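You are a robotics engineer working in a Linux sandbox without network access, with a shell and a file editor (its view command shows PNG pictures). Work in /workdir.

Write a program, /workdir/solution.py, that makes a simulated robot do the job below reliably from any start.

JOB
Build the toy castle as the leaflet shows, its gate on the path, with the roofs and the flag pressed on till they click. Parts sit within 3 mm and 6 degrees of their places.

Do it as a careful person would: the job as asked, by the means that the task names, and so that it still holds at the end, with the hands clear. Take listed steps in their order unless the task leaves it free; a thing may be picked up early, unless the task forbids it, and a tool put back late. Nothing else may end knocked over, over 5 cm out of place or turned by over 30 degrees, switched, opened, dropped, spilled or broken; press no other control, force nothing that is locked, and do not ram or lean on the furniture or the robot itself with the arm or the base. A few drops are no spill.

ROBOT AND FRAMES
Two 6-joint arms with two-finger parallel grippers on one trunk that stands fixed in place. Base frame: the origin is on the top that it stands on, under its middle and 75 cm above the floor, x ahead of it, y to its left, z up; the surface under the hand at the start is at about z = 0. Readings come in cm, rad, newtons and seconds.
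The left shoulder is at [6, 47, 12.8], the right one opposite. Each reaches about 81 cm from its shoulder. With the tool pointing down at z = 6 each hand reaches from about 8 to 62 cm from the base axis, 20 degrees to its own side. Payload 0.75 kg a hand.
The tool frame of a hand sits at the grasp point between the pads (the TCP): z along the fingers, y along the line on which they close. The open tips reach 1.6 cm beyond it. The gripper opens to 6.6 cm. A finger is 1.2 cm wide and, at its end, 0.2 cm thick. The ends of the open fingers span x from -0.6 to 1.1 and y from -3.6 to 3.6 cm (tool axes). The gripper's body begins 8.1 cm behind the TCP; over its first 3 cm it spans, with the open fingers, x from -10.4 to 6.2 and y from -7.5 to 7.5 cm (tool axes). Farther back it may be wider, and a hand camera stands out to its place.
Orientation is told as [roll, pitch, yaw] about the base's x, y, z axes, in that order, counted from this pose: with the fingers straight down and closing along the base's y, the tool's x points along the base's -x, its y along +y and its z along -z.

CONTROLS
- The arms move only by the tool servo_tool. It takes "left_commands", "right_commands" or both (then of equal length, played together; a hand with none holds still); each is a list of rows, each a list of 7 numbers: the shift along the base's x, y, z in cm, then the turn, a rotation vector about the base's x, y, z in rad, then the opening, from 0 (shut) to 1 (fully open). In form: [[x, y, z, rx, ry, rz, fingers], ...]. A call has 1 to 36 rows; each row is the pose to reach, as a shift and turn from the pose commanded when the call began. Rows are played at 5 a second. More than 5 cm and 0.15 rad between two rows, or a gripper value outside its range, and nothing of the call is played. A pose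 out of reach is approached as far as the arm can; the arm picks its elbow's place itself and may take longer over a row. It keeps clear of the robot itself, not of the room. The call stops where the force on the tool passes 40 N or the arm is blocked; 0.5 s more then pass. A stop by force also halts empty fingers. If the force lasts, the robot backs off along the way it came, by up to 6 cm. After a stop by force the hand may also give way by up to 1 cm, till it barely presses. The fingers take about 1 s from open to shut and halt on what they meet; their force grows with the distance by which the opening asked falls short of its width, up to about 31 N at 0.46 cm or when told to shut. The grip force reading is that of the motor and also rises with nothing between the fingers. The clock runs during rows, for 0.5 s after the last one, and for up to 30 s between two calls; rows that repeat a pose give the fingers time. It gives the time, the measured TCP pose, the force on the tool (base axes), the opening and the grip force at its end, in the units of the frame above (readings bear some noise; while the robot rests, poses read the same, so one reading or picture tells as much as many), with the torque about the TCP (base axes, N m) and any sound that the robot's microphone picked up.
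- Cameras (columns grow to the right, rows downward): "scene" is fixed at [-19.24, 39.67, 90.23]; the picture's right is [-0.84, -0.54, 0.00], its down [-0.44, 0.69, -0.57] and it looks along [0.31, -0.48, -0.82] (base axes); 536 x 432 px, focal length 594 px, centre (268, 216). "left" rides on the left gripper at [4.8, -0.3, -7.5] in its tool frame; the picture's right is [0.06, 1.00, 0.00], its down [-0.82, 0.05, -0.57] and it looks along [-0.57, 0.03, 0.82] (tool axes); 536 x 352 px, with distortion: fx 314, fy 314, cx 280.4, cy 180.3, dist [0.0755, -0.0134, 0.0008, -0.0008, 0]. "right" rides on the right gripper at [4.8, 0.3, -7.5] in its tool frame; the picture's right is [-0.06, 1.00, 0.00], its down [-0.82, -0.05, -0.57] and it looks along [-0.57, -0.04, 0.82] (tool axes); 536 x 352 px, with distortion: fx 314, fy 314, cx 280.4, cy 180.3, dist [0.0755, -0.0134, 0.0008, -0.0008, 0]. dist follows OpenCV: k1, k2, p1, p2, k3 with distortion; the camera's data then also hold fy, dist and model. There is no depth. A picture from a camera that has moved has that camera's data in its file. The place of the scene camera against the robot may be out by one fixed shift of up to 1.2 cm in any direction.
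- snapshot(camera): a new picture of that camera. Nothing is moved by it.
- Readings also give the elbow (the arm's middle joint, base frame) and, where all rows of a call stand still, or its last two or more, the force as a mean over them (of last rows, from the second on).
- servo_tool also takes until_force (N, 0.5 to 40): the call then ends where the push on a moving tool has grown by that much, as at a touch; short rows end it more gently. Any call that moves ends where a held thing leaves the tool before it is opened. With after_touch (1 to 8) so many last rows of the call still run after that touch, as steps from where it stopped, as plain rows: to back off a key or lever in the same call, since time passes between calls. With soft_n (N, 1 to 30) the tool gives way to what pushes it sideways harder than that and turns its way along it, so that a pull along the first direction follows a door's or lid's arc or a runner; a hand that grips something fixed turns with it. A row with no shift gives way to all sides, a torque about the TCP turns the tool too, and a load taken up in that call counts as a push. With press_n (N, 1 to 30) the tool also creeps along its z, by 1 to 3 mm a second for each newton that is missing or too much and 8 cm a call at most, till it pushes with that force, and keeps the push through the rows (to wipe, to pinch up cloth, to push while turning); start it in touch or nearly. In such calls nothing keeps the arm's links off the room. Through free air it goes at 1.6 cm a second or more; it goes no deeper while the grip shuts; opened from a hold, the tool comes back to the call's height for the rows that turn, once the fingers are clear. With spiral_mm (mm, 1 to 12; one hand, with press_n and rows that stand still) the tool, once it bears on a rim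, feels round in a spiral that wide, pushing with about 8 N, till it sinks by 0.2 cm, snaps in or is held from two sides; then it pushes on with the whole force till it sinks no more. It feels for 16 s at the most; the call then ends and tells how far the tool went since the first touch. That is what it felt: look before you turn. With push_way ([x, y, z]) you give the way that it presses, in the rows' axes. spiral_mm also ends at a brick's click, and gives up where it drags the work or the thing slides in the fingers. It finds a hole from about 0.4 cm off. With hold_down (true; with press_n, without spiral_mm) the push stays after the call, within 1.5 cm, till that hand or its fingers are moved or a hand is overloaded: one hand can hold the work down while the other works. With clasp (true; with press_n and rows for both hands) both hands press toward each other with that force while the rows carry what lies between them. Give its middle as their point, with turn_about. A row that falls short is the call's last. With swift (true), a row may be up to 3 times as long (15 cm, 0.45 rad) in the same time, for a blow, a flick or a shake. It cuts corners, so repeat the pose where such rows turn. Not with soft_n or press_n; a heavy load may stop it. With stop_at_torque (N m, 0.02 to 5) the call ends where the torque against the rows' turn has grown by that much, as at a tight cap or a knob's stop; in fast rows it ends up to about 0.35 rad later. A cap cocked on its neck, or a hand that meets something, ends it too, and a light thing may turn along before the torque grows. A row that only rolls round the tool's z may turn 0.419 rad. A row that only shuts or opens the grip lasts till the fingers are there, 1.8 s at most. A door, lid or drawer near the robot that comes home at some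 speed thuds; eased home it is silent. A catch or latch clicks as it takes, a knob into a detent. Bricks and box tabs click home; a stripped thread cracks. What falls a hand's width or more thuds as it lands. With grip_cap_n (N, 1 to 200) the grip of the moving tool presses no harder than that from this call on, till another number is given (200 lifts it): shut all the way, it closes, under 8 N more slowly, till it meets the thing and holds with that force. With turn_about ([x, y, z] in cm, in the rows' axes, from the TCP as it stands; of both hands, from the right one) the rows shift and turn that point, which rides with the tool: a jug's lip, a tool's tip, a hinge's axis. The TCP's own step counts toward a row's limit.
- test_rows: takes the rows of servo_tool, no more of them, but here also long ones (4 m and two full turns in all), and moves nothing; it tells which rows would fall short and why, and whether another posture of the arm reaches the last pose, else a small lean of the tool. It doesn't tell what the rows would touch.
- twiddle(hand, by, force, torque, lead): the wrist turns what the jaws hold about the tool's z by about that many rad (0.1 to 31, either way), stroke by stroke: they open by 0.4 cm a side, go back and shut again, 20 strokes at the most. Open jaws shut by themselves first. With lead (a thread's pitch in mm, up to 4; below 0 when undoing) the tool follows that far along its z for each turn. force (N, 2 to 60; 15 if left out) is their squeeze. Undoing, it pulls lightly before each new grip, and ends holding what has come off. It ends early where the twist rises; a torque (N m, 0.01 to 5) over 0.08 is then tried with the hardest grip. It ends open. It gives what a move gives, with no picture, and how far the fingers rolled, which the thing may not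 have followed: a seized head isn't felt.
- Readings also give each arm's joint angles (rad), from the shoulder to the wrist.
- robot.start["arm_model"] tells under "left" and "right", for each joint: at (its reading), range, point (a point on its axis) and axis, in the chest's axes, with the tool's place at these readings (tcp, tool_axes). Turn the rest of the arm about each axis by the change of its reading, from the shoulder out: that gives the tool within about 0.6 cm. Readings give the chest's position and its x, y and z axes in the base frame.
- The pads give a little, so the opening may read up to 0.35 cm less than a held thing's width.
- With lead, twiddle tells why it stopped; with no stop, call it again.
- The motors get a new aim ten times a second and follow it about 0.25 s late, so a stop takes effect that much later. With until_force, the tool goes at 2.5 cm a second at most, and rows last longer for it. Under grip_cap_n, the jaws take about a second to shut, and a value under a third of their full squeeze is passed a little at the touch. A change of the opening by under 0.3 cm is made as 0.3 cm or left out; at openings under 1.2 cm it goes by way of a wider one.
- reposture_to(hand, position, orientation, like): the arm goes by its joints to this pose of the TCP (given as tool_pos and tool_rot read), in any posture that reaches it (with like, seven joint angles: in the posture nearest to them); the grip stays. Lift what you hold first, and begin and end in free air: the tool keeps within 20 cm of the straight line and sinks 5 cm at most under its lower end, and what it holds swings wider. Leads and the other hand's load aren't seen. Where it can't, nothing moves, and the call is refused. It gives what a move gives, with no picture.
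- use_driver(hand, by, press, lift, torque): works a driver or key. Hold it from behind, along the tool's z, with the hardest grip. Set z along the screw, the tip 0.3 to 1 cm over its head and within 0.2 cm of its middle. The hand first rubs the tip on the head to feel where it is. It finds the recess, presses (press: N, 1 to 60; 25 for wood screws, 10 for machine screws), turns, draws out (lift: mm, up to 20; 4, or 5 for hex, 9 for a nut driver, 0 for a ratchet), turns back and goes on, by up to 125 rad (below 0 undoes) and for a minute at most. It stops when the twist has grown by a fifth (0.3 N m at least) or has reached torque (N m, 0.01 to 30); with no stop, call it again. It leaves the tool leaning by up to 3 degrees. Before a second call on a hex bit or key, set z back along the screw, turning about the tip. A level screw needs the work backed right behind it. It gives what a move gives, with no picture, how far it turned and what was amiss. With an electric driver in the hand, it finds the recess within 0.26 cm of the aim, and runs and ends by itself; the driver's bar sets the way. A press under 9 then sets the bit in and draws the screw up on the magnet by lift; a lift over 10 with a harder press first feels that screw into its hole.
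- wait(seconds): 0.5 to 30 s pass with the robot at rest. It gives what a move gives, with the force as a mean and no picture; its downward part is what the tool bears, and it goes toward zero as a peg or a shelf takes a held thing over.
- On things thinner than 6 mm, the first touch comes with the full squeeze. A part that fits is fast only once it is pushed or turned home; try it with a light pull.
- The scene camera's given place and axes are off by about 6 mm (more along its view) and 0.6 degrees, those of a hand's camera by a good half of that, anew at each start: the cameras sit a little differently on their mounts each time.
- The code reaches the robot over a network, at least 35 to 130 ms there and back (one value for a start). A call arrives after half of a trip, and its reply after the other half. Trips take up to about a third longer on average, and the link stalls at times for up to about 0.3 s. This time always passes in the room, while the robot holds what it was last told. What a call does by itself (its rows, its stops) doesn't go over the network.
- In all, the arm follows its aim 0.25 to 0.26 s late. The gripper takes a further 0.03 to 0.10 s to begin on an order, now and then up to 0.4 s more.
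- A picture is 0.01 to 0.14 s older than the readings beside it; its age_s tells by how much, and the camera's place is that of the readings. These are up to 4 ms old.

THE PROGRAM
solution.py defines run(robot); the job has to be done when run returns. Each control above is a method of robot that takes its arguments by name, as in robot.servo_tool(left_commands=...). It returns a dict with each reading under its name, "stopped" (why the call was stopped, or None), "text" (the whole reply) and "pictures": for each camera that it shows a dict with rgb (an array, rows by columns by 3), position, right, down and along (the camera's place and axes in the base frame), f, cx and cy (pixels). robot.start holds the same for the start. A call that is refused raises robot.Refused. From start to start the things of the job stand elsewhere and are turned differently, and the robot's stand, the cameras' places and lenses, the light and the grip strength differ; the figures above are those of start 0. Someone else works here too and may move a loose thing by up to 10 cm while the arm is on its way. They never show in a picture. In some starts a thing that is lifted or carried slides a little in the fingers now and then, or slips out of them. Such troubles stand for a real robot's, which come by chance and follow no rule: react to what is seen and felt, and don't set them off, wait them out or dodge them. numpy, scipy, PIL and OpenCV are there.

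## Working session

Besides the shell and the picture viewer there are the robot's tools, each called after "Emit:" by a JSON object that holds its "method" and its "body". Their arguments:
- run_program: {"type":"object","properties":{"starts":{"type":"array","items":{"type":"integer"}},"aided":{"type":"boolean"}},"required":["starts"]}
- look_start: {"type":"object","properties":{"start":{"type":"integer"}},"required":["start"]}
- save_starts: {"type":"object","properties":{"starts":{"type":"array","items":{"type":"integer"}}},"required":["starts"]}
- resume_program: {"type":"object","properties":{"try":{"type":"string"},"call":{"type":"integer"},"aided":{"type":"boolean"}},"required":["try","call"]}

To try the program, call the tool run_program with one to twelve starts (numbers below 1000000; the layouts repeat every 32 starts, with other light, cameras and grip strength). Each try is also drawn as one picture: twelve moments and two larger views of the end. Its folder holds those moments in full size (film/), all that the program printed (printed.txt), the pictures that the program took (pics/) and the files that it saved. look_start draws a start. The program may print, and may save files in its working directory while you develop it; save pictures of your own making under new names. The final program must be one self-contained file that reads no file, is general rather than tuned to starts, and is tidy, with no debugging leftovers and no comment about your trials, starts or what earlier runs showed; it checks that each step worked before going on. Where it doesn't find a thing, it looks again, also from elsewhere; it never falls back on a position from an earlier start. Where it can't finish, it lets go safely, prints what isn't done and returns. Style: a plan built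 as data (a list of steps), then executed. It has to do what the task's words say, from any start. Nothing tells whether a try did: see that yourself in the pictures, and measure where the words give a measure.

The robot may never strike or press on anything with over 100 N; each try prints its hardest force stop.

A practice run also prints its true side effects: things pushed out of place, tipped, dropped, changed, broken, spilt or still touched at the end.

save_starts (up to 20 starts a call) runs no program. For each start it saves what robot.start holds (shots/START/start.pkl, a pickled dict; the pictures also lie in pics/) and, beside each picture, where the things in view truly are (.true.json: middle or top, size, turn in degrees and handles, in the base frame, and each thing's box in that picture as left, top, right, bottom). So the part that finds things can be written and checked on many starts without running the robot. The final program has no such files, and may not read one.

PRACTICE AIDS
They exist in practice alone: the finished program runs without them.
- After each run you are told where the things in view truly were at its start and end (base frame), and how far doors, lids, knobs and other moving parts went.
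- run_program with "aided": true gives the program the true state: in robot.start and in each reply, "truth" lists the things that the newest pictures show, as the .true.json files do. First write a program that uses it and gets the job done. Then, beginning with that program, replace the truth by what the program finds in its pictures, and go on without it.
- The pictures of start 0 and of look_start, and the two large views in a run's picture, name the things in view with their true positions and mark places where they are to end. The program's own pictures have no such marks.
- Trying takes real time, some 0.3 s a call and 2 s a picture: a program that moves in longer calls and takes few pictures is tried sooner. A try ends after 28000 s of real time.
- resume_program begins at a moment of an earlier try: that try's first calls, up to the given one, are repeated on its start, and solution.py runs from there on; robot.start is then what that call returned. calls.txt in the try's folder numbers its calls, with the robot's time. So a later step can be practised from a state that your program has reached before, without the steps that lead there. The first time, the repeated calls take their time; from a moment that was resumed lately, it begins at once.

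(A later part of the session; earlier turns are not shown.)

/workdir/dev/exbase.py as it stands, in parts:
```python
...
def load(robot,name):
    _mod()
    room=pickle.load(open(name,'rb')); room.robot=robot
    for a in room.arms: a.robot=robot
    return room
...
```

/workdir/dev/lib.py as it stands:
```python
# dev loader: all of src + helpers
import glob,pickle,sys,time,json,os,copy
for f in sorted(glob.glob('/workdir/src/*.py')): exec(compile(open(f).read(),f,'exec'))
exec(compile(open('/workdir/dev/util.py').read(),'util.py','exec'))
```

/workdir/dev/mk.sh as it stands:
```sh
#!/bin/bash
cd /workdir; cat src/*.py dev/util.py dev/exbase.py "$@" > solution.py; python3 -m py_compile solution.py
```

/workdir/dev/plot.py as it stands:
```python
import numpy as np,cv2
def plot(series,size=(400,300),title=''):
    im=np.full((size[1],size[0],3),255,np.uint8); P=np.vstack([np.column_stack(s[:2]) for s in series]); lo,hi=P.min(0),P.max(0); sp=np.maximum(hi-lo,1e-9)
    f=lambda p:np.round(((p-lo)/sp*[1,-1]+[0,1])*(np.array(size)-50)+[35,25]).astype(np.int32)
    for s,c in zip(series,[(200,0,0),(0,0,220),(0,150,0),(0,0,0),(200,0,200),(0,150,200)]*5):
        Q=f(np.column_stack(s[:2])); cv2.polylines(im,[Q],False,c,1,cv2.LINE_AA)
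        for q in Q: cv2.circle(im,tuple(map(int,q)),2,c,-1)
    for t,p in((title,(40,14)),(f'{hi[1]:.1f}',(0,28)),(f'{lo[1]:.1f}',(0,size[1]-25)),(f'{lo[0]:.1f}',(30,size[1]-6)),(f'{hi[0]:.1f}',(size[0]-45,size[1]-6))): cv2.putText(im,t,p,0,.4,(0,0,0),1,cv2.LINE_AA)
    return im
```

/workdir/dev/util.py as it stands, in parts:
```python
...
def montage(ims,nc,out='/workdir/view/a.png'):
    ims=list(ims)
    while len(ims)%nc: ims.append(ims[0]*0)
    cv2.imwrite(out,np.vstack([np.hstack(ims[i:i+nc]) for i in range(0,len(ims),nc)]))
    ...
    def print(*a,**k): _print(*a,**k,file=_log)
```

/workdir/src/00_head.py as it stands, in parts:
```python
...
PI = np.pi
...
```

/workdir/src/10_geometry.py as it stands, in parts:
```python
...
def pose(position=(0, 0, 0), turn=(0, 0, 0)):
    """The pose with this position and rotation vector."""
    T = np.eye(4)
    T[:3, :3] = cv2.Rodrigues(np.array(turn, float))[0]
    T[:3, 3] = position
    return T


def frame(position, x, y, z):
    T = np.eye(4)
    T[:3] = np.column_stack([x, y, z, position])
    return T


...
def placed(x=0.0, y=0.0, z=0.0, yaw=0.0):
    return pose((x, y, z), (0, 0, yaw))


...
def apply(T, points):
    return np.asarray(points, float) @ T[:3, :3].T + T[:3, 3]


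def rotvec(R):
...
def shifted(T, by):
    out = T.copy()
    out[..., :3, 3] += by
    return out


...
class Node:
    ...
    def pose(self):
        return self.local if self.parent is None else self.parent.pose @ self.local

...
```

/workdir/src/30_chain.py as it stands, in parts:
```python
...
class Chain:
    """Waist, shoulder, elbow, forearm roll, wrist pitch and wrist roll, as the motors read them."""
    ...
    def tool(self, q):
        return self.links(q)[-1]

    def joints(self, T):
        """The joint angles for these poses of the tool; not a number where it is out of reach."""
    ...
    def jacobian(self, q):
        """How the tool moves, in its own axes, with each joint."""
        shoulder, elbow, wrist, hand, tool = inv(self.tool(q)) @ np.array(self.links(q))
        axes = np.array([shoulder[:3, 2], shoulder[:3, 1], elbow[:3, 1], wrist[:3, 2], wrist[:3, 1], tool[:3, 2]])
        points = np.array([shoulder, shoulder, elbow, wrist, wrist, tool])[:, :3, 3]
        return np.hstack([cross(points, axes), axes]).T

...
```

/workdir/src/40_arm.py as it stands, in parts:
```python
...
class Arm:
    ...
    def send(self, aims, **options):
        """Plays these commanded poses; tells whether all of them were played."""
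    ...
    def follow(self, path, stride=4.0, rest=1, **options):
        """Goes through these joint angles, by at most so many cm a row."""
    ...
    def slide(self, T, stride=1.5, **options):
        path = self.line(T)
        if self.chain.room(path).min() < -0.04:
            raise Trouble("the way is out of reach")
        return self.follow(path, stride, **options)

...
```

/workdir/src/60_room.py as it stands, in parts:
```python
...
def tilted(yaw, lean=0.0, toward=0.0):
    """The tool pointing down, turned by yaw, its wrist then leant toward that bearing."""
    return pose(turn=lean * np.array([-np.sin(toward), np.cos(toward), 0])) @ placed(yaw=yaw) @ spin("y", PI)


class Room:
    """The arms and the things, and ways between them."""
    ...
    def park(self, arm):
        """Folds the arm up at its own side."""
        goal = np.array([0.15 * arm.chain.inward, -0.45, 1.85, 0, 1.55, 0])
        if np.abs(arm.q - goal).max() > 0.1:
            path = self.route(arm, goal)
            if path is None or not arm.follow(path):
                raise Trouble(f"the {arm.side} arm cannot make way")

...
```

View /workdir/view/a.png

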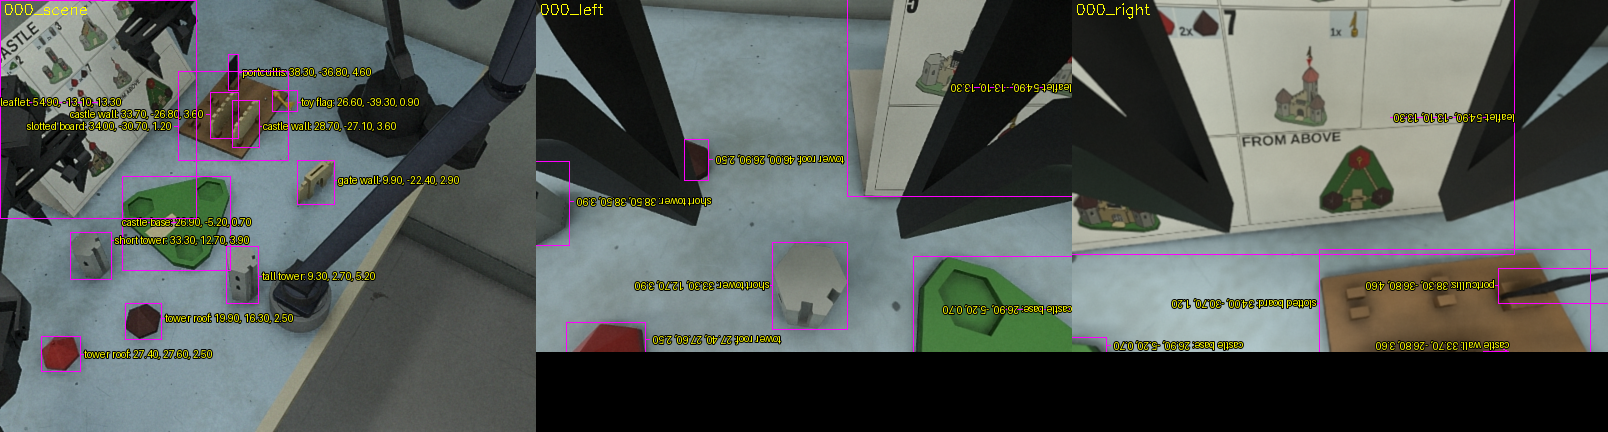

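```bash
cd /workdir; cat > dev/t18.py <<'E'
exec(open('/workdir/dev/lib.py').read())
R=pickle.load(open('runs/014_start5/R.pkl','rb')); st=pickle.load(open('shots/5/start.pkl','rb')); ch=Chain(st,'left')
q0=ch.joints(shifted(tilted(-1.,.3,PI/2),[27,2,17])); J=ch.jacobian(q0); T=ch.tool(q0); J=np.kron(np.eye(2),T[:3,:3])@J
print(q0); print(J)
np.set_printoptions(precision=1,suppress=True,linewidth=200,formatter={'float':lambda x:f'{x:5.1f}'})
for j,c,q,t in R:
    if j in(4,): print(j,f'{c[j]*1000:5.1f}',q*1000,'cmd mm',(J@c)[:3]*10,'got',(J@q)[:3]*10)
E
python3 dev/t18.py
```

```text
[-1.078  0.302  1.389 -0.151  1.189 -0.041]
[[ 45.01    2.    -10.707  15.991 -10.1     0.   ]
 [ 20.98   -3.727  19.959   8.955  16.46    0.   ]
 [ -0.    -49.581 -34.992  -2.77   -5.092   0.   ]
 [  0.      0.881   0.881   0.469   0.863  -0.   ]
 [  0.      0.473   0.473  -0.875   0.483  -0.296]
 [  1.      0.      0.     -0.119  -0.149  -0.955]]
4   1.0 [  3.0  -0.9  -0.4  -6.1  -1.0   3.4] cmd mm [ -0.1   0.2  -0.1] got [  0.5  -0.1   0.8]
4   2.0 [  3.1  -0.9   0.2  -6.0  -0.9   3.5] cmd mm [ -0.2   0.3  -0.1] got [  0.5   0.0   0.6]
4   3.0 [  2.8  -1.7  -0.2   0.5   5.9   2.6] cmd mm [ -0.3   0.5  -0.2] got [  0.7   1.6   0.6]
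4   4.0 [  2.6  -1.3  -1.0   0.4   6.1   2.5] cmd mm [ -0.4   0.7  -0.2] got [  0.7   1.4   0.7]
4   5.0 [  2.6  -1.4  -1.2   0.6   6.3   3.4] cmd mm [ -0.5   0.8  -0.3] got [  0.7   1.4   0.8]
4   6.0 [  2.4  -1.5  -1.1   0.5   6.3   3.3] cmd mm [ -0.6   1.0  -0.3] got [  0.6   1.4   0.8]
4   7.0 [  2.2  -1.4  -0.9   0.5   6.3   3.3] cmd mm [ -0.7   1.2  -0.4] got [  0.5   1.4   0.7]
4   8.0 [  2.4  -1.3  -0.5   0.4   6.6   3.2] cmd mm [ -0.8   1.3  -0.4] got [  0.5   1.6   0.5]
4   9.0 [  2.3  -1.3  -0.0   0.4   6.6   3.2] cmd mm [ -0.9   1.5  -0.5] got [  0.4   1.6   0.3]
4  10.0 [  2.4  -1.1   0.4   0.4   6.5   3.3] cmd mm [ -1.0   1.6  -0.5] got [  0.4   1.7   0.1]
4  11.0 [  2.3  -1.4   1.6   0.4   5.8   3.3] cmd mm [ -1.1   1.8  -0.6] got [  0.3   1.8  -0.2]
4  12.0 [  2.3  -1.2   1.7   0.3   6.5   3.2] cmd mm [ -1.2   2.0  -0.6] got [  0.2   2.0  -0.3]
4  11.0 [  2.4  -1.2   2.0   0.3   6.6   3.2] cmd mm [ -1.1   1.8  -0.6] got [  0.2   2.0  -0.4]
4  10.0 [  2.5  -1.2   2.4   0.2   6.4   2.4] cmd mm [ -1.0   1.6  -0.5] got [  0.2   2.1  -0.6]
4   9.0 [  2.4  -1.1   2.4   0.4   6.5   3.3] cmd mm [ -0.9   1.5  -0.5] got [  0.2   2.1  -0.6]
4   8.0 [  2.3  -1.2   2.5   0.3   6.6   3.2] cmd mm [ -0.8   1.3  -0.4] got [  0.1   2.1  -0.6]
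4   7.0 [  2.3  -1.1   2.1   0.3   7.0   3.2] cmd mm [ -0.7   1.2  -0.4] got [  0.1   2.1  -0.6]
4   6.0 [  2.2  -1.1   2.3   0.3   6.4   3.2] cmd mm [ -0.6   1.0  -0.3] got [  0.1   2.0  -0.6]
4   5.0 [  2.2  -1.1   2.3   0.3   6.4   3.2] cmd mm [ -0.5   0.8  -0.3] got [  0.1   2.0  -0.6]
4   4.0 [  2.3  -1.0   1.9   0.3   6.4   3.2] cmd mm [ -0.4   0.7  -0.2] got [  0.2   2.0  -0.5]
4   3.0 [  2.2  -0.9   1.6   0.3   6.3   3.2] cmd mm [ -0.3   0.5  -0.2] got [  0.2   1.9  -0.4]
4   2.0 [  2.1  -1.1   1.6   0.3   5.7   3.3] cmd mm [ -0.2   0.3  -0.1] got [  0.2   1.8  -0.3]
4   1.0 [  1.4  -0.7   0.6   0.6   6.2   2.8] cmd mm [ -0.1   0.2  -0.1] got [  0.0   1.5  -0.2]
4   0.0 [  1.4  -0.6  -0.1   0.6   6.1   2.8] cmd mm [  0.0   0.0   0.0] got [  0.1   1.4   0.0]
4  -1.0 [  1.3  -0.7  -0.8   0.6   5.7   2.9] cmd mm [  0.1  -0.2   0.1] got [  0.2   1.1   0.3]
4  -2.0 [  1.4  -0.7  -1.3   0.6   5.7   2.9] cmd mm [  0.2  -0.3   0.1] got [  0.3   1.1   0.5]
4  -3.0 [  1.4  -0.3  -2.4   0.6   5.9   2.8] cmd mm [  0.3  -0.5   0.2] got [  0.4   0.9   0.7]
4  -4.0 [  1.7  -0.3  -3.9   0.8   5.9   3.0] cmd mm [  0.4  -0.7   0.2] got [  0.7   0.6   1.2]
4  -5.0 [  1.7  -0.3  -4.8   0.9   6.0   3.1] cmd mm [  0.5  -0.8   0.3] got [  0.8   0.5   1.5]
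4  -6.0 [  1.5  -0.1  -5.3   0.9   5.9   3.0] cmd mm [  0.6  -1.0   0.3] got [  0.8   0.3   1.6]
4  -7.0 [  1.6   0.1  -6.6   0.9   6.6   2.9] cmd mm [  0.7  -1.2   0.4] got [  0.9   0.2   1.9]
4  -8.0 [  1.6   0.4  -7.2   0.9   6.4   2.9] cmd mm [  0.8  -1.3   0.4] got [  1.0   0.0   2.0]
4  -9.0 [  0.7   0.0  -3.6   4.4  -7.2  -4.0] cmd mm [  0.9  -1.5   0.5] got [  2.1  -1.4   1.5]
4 -10.0 [  0.6  -0.1  -3.2   4.4  -7.1  -4.0] cmd mm [  1.0  -1.6   0.5] got [  2.0  -1.3   1.4]
4 -11.0 [  0.6  -0.1  -3.2   4.4  -7.1  -4.0] cmd mm [  1.1  -1.8   0.6] got [  2.0  -1.3   1.4]
4 -12.0 [  0.5  -0.0  -3.5   4.4  -7.2  -4.0] cmd mm [  1.2  -2.0   0.6] got [  2.0  -1.4   1.5]
4  -8.0 [  0.5  -0.0  -3.5   4.4  -7.2  -4.0] cmd mm [  0.8  -1.3   0.4] got [  2.0  -1.4   1.5]
4  -4.0 [  0.4  -0.1  -3.5   4.3  -4.6  -3.4] cmd mm [  0.4  -0.7   0.2] got [  1.7  -1.0   1.4]
4   0.0 [  0.6  -0.3   0.3   4.1  -4.1  -3.8] cmd mm [  0.0   0.0   0.0] got [  1.3  -0.1   0.2]
```

```bash
cd /workdir; cat > dev/ex10.py <<'E'
def run(robot):
    room=Room(robot); a=room.arms[0]; a.follow([a.q+[0,-.2,0,0,.1,0]]); room.park(room.arms[1]); R=[]
    rng=np.random.default_rng(int(robot.start['left_tool_pos'][0]*100))
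    foot=np.array([.25,0,4.])
    for trial in range(16):
        while True:
            T=shifted(tilted(rng.uniform(-3,3),rng.uniform(0,.6),rng.uniform(0,3)),[rng.uniform(18,32),rng.uniform(-5,10),rng.uniform(14,18)])
            q=a.joints(np.array([T,shifted(T,4*Z)]))
            if a.chain.room(q).min()>.08: break
        a.follow([q[1]]); a.slide(shifted(T,1.5*Z)); goal=apply(T,foot); mode=trial%2; off=None
        for k in range(22):
            H=a.hand.pose; e=goal-apply(H,foot); er=rotvec(T[:3,:3]@H[:3,:3].T)
            R.append((trial,mode,k,a.aim.copy(),a.q.copy(),a.force.copy(),np.array(a.reply['left_moment']),e,er,a.reply['time']))
            A=a.aim.copy()
            if k==0:
                A[:3,:3]=pose(turn=er)[:3,:3]@A[:3,:3]; e=goal-apply(frame(H[:3,3],*T[:3,:3].T),foot)
            elif mode==1:
                if off is None: off=A[:3,:3]@H[:3,:3].T
                A[:3,:3]=off@H[:3,:3]
            A[:3,3]+=[e[0],e[1],-.1]
            a.send([A])
    pickle.dump(R,open('R.pkl','wb'))
E
dev/mk.sh dev/ex10.py
```

```text
(no output)
```

Emit:
{"method": "run_program", "body": {"starts": [5,7], "aided": true}}

```text
start 5: the program ran to its end; ended at 368 s after 386 calls; force stops 0; side effects: none; picture: runs/015_start5/film.png
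truly, at the start (base frame, cm): castle base middle [25.8, -5.4, 0.7], turned 147.0 degrees; short tower middle [30.7, 38.1, 3.9], turned -171.0 degrees; short tower middle [13.8, 35.6, 3.9], turned -177.0 degrees; tall tower middle [34.6, 19.8, 5.2], turned 133.0 degrees; castle wall middle [29.8, -29.9, 3.6], turned -102.0 degrees; castle wall middle [34.7, -30.9, 3.6], turned -102.0 degrees; gate wall middle [10.6, -10.6, 2.9], turned -155.0 degrees; portcullis middle [36.3, -41.9, 4.6], turned -102.0 degrees; tower roof middle [28.2, 30.1, 2.5], turned 54.0 degrees; tower roof middle [42.5, 37.7, 2.5], turned -108.0 degrees; tower roof middle [26.7, 19.8, 2.5], turned 98.0 degrees; toy flag middle [31.5, -18.5, 0.4], turned 10.0 degrees; slotted board middle [33.9, -34.7, 1.2], turned -102.0 degrees; leaflet middle [56.9, 1.0, 13.3], turned -76.0 degrees
truly, at the end (base frame, cm): castle base middle [25.8, -5.4, 0.7], turned 147.0 degrees; short tower middle [30.7, 38.1, 3.9], turned -171.0 degrees; short tower middle [13.8, 35.6, 3.9], turned -177.0 degrees; tall tower middle [34.6, 19.8, 5.2], turned 133.0 degrees; castle wall middle [29.8, -29.9, 3.6], turned -102.0 degrees; castle wall middle [34.7, -30.9, 3.6], turned -102.0 degrees; gate wall middle [10.6, -10.6, 2.9], turned -155.0 degrees; portcullis middle [36.3, -41.9, 4.6], turned -102.0 degrees; tower roof middle [28.2, 30.1, 2.5], turned 54.0 degrees; tower roof middle [42.5, 37.7, 2.5], turned -108.0 degrees; tower roof middle [26.7, 19.8, 2.5], turned 98.0 degrees; toy flag middle [31.5, -18.5, 0.4], turned 10.0 degrees; leaflet middle [56.9, 1.0, 13.3], turned -76.0 degrees; slotted board middle [33.9, -34.7, 1.2], turned -102.0 degrees

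start 7: the program ran to its end; ended at 350 s after 386 calls; force stops 0; side effects: none; picture: runs/015_start7/film.png
truly, at the start (base frame, cm): castle base middle [26.8, 1.8, 0.7], turned 103.0 degrees; short tower middle [47.5, 30.3, 3.9], turned 22.0 degrees; short tower middle [40.1, 42.9, 3.9], turned -75.0 degrees; tall tower middle [17.0, 37.6, 5.2], turned -121.0 degrees; castle wall middle [25.3, -19.5, 3.6], turned -90.0 degrees; castle wall middle [30.3, -19.5, 3.6], turned -90.0 degrees; gate wall middle [18.1, -31.2, 2.9], turned -100.0 degrees; portcullis middle [34.2, -29.9, 4.6], turned -90.0 degrees; tower roof middle [37.4, 24.9, 2.5], turned -73.0 degrees; tower roof middle [18.1, 18.9, 2.5], turned -65.0 degrees; tower roof middle [33.8, 34.3, 2.5], turned 71.0 degrees; toy flag middle [48.0, -33.6, 0.4], turned -80.0 degrees; slotted board middle [30.3, -23.4, 1.2], turned -90.0 degrees; leaflet middle [54.1, -3.6, 13.3], turned -96.0 degrees
truly, at the end (base frame, cm): castle base middle [26.8, 1.8, 0.7], turned 103.0 degrees; short tower middle [47.5, 30.3, 3.9], turned 22.0 degrees; short tower middle [40.1, 42.9, 3.9], turned -75.0 degrees; tall tower middle [17.0, 37.6, 5.2], turned -121.0 degrees; castle wall middle [25.3, -19.5, 3.6], turned -90.0 degrees; castle wall middle [30.3, -19.5, 3.6], turned -90.0 degrees; gate wall middle [18.1, -31.2, 2.9], turned -100.0 degrees; portcullis middle [34.2, -29.9, 4.6], turned -90.0 degrees; tower roof middle [37.4, 24.9, 2.5], turned -73.0 degrees; tower roof middle [18.1, 18.9, 2.5], turned -65.0 degrees; tower roof middle [33.8, 34.3, 2.5], turned 71.0 degrees; toy flag middle [48.0, -33.6, 0.4], turned -80.0 degrees; leaflet middle [54.1, -3.6, 13.3], turned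 -96.0 degrees; slotted board middle [30.3, -23.4, 1.2], turned -90.0 degrees
```

```bash
cd /workdir; cat > dev/t19.py <<'E'
exec(open('/workdir/dev/lib.py').read()); from dev.plot import plot
ims=[]
for st in(5,7):
    R=pickle.load(open(f'runs/{sys.argv[1]}_start{st}/R.pkl','rb')); ch=Chain(pickle.load(open(f'shots/{st}/start.pkl','rb')),'left')
    for tr in range(8):
        r=[x for x in R if x[0]==tr]; e=np.array([x[7] for x in r])*10; er=np.array([x[8] for x in r])*1000; k=np.arange(len(r)); w=r[0][4][0]
        u=placed(yaw=w)[:3,:3]; e=e@u; er=er@u
        ims.append(plot([(k,e[:,0]),(k,e[:,1]),(k,-e[:,2]/5),(k,er[:,1]/10),(k,er[:,0]/10),(k[[0,-1]],[0,0])],(400,220),f'{st} m{r[0][1]} r b,t r,z/5 g'))
montage(ims,4)
E
PYTHONPATH=. python3 dev/t19.py 015
```

```text
Traceback (most recent call last):
  File "/workdir/dev/t19.py", line 1, in <module>
    exec(open('/workdir/dev/lib.py').read()); from dev.plot import plot
    ~~~~^^^^^^^^^^^^^^^^^^^^^^^^^^^^^^^^^^^^
  File "<string>", line 3, in <module>
  File "/workdir/src/00_head.py", line 9, in <module>
    import cv2
ModuleNotFoundError: No module named 'cv2'
```

View /workdir/view/a.png

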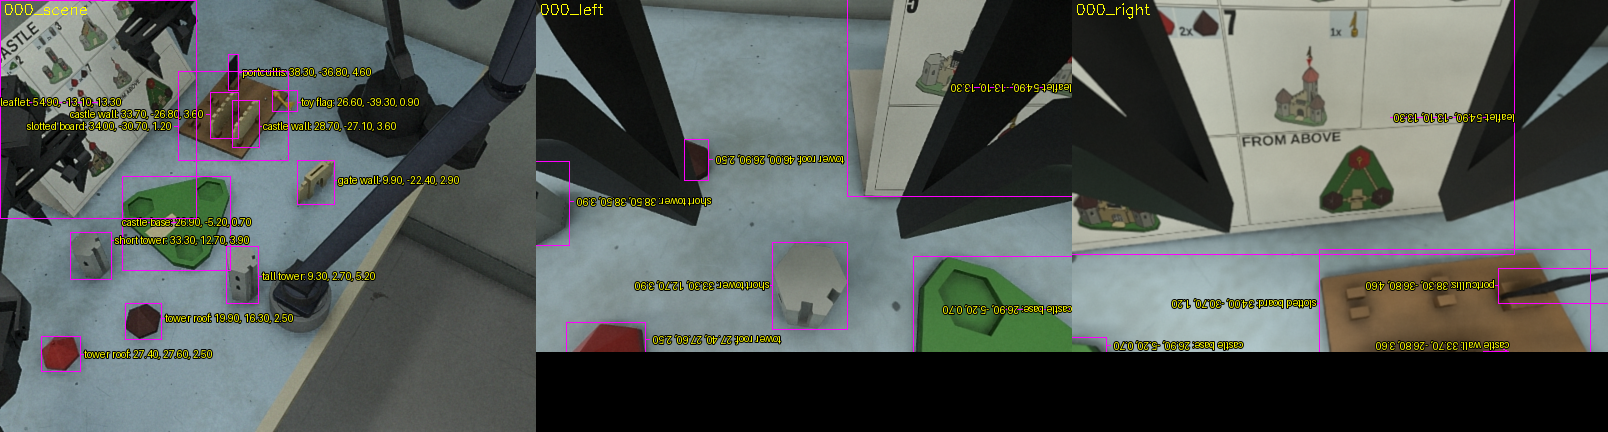

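```bash
cd /workdir; echo "exec(open('/workdir/dev/plot.py').read())" >> dev/lib.py; sed -i 's/; from dev.plot import plot//' dev/t19.py; python3 dev/t19.py 015
```

```text
(no output)
```

View /workdir/view/a.png

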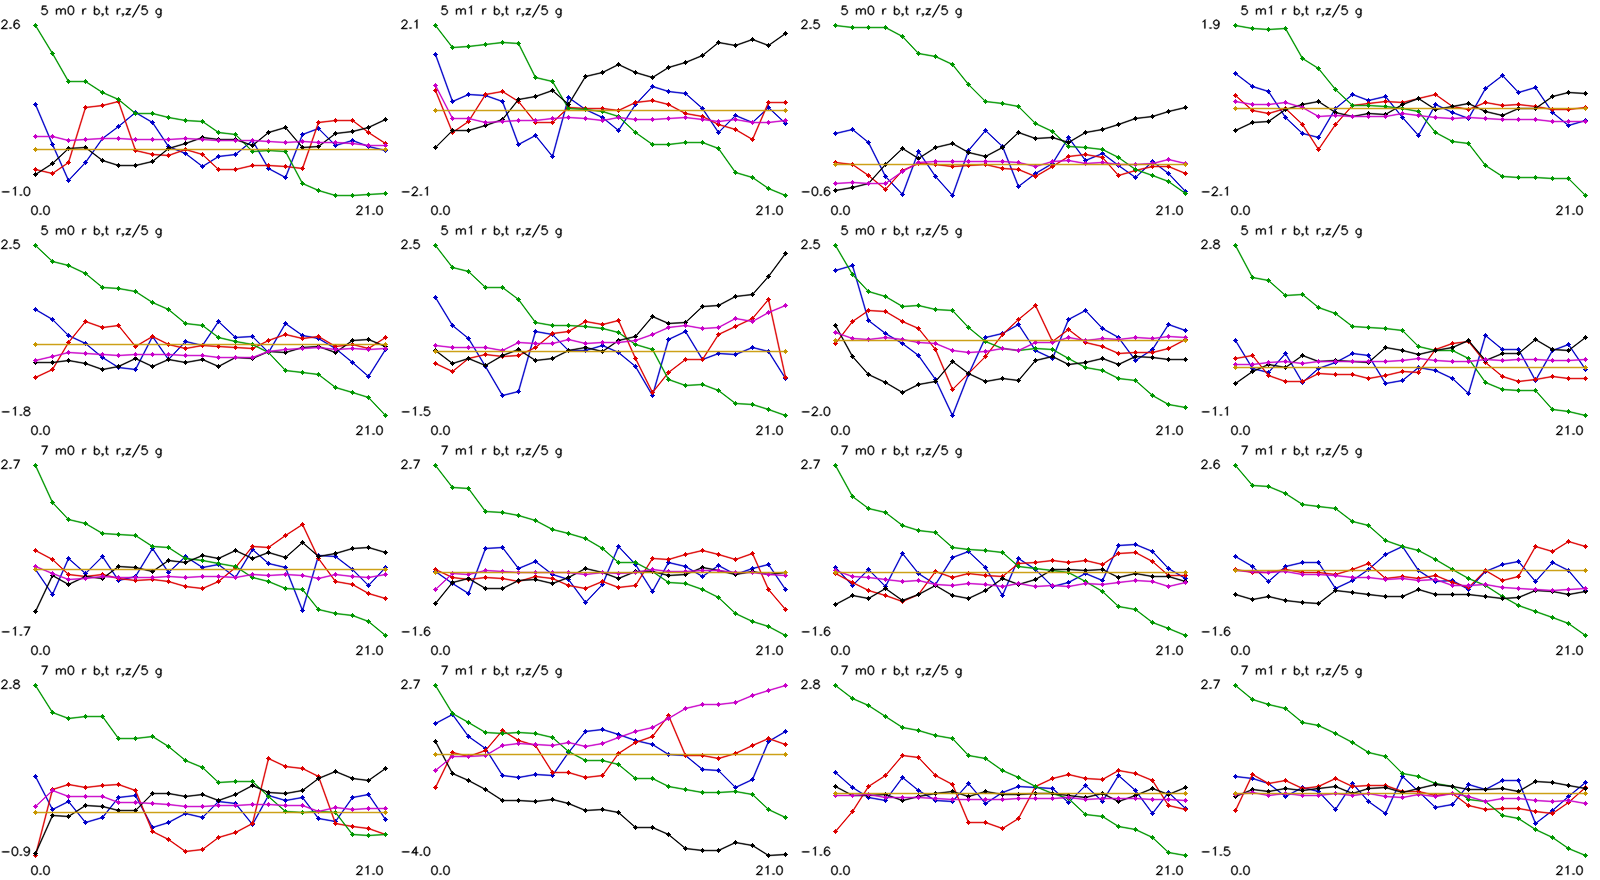

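```bash
cd /workdir; cat > dev/t20.py <<'E'
exec(open('/workdir/dev/lib.py').read())
ims=[]
for st in(5,7):
    R=pickle.load(open(f'runs/015_start{st}/R.pkl','rb')); ch=Chain(pickle.load(open(f'shots/{st}/start.pkl','rb')),'left')
    for m in(0,1):
        e=np.array([x[7]@placed(yaw=x[4][0])[:3,:3] for x in R if x[1]==m and x[2]>4])*10; print(st,m,'rms',np.sqrt((e[:,:2]**2).mean(0)),np.percentile(np.linalg.norm(e[:,:2],axis=1),[50,75,90]))
    D=[];TQ=[];PE=[]
    for x in R:
        q=x[4]; T=ch.tool(q); J=np.kron(np.eye(2),T[:3,:3])@ch.jacobian(q); TQ.append(J.T@np.r_[x[5]/100,x[6]]); D.append(ch.joints(x[3])-q)
    D=np.array(D)*1000;TQ=np.array(TQ); tr=np.array([x[0] for x in R])
    for j in range(6): ims.append(plot([(D[tr==t,j],TQ[tr==t,j]) for t in range(0,12,2)],(530,300),f'{st} joint {j}'))
montage(ims[:6],3)
E
python3 dev/t20.py
```

```text
5 0 rms [0.441 0.304] [0.422 0.58  0.756]
5 1 rms [0.651 0.401] [0.537 0.778 1.14 ]
7 0 rms [0.387 0.472] [0.517 0.692 0.867]
7 1 rms [0.404 0.448] [0.514 0.69  0.869]
```

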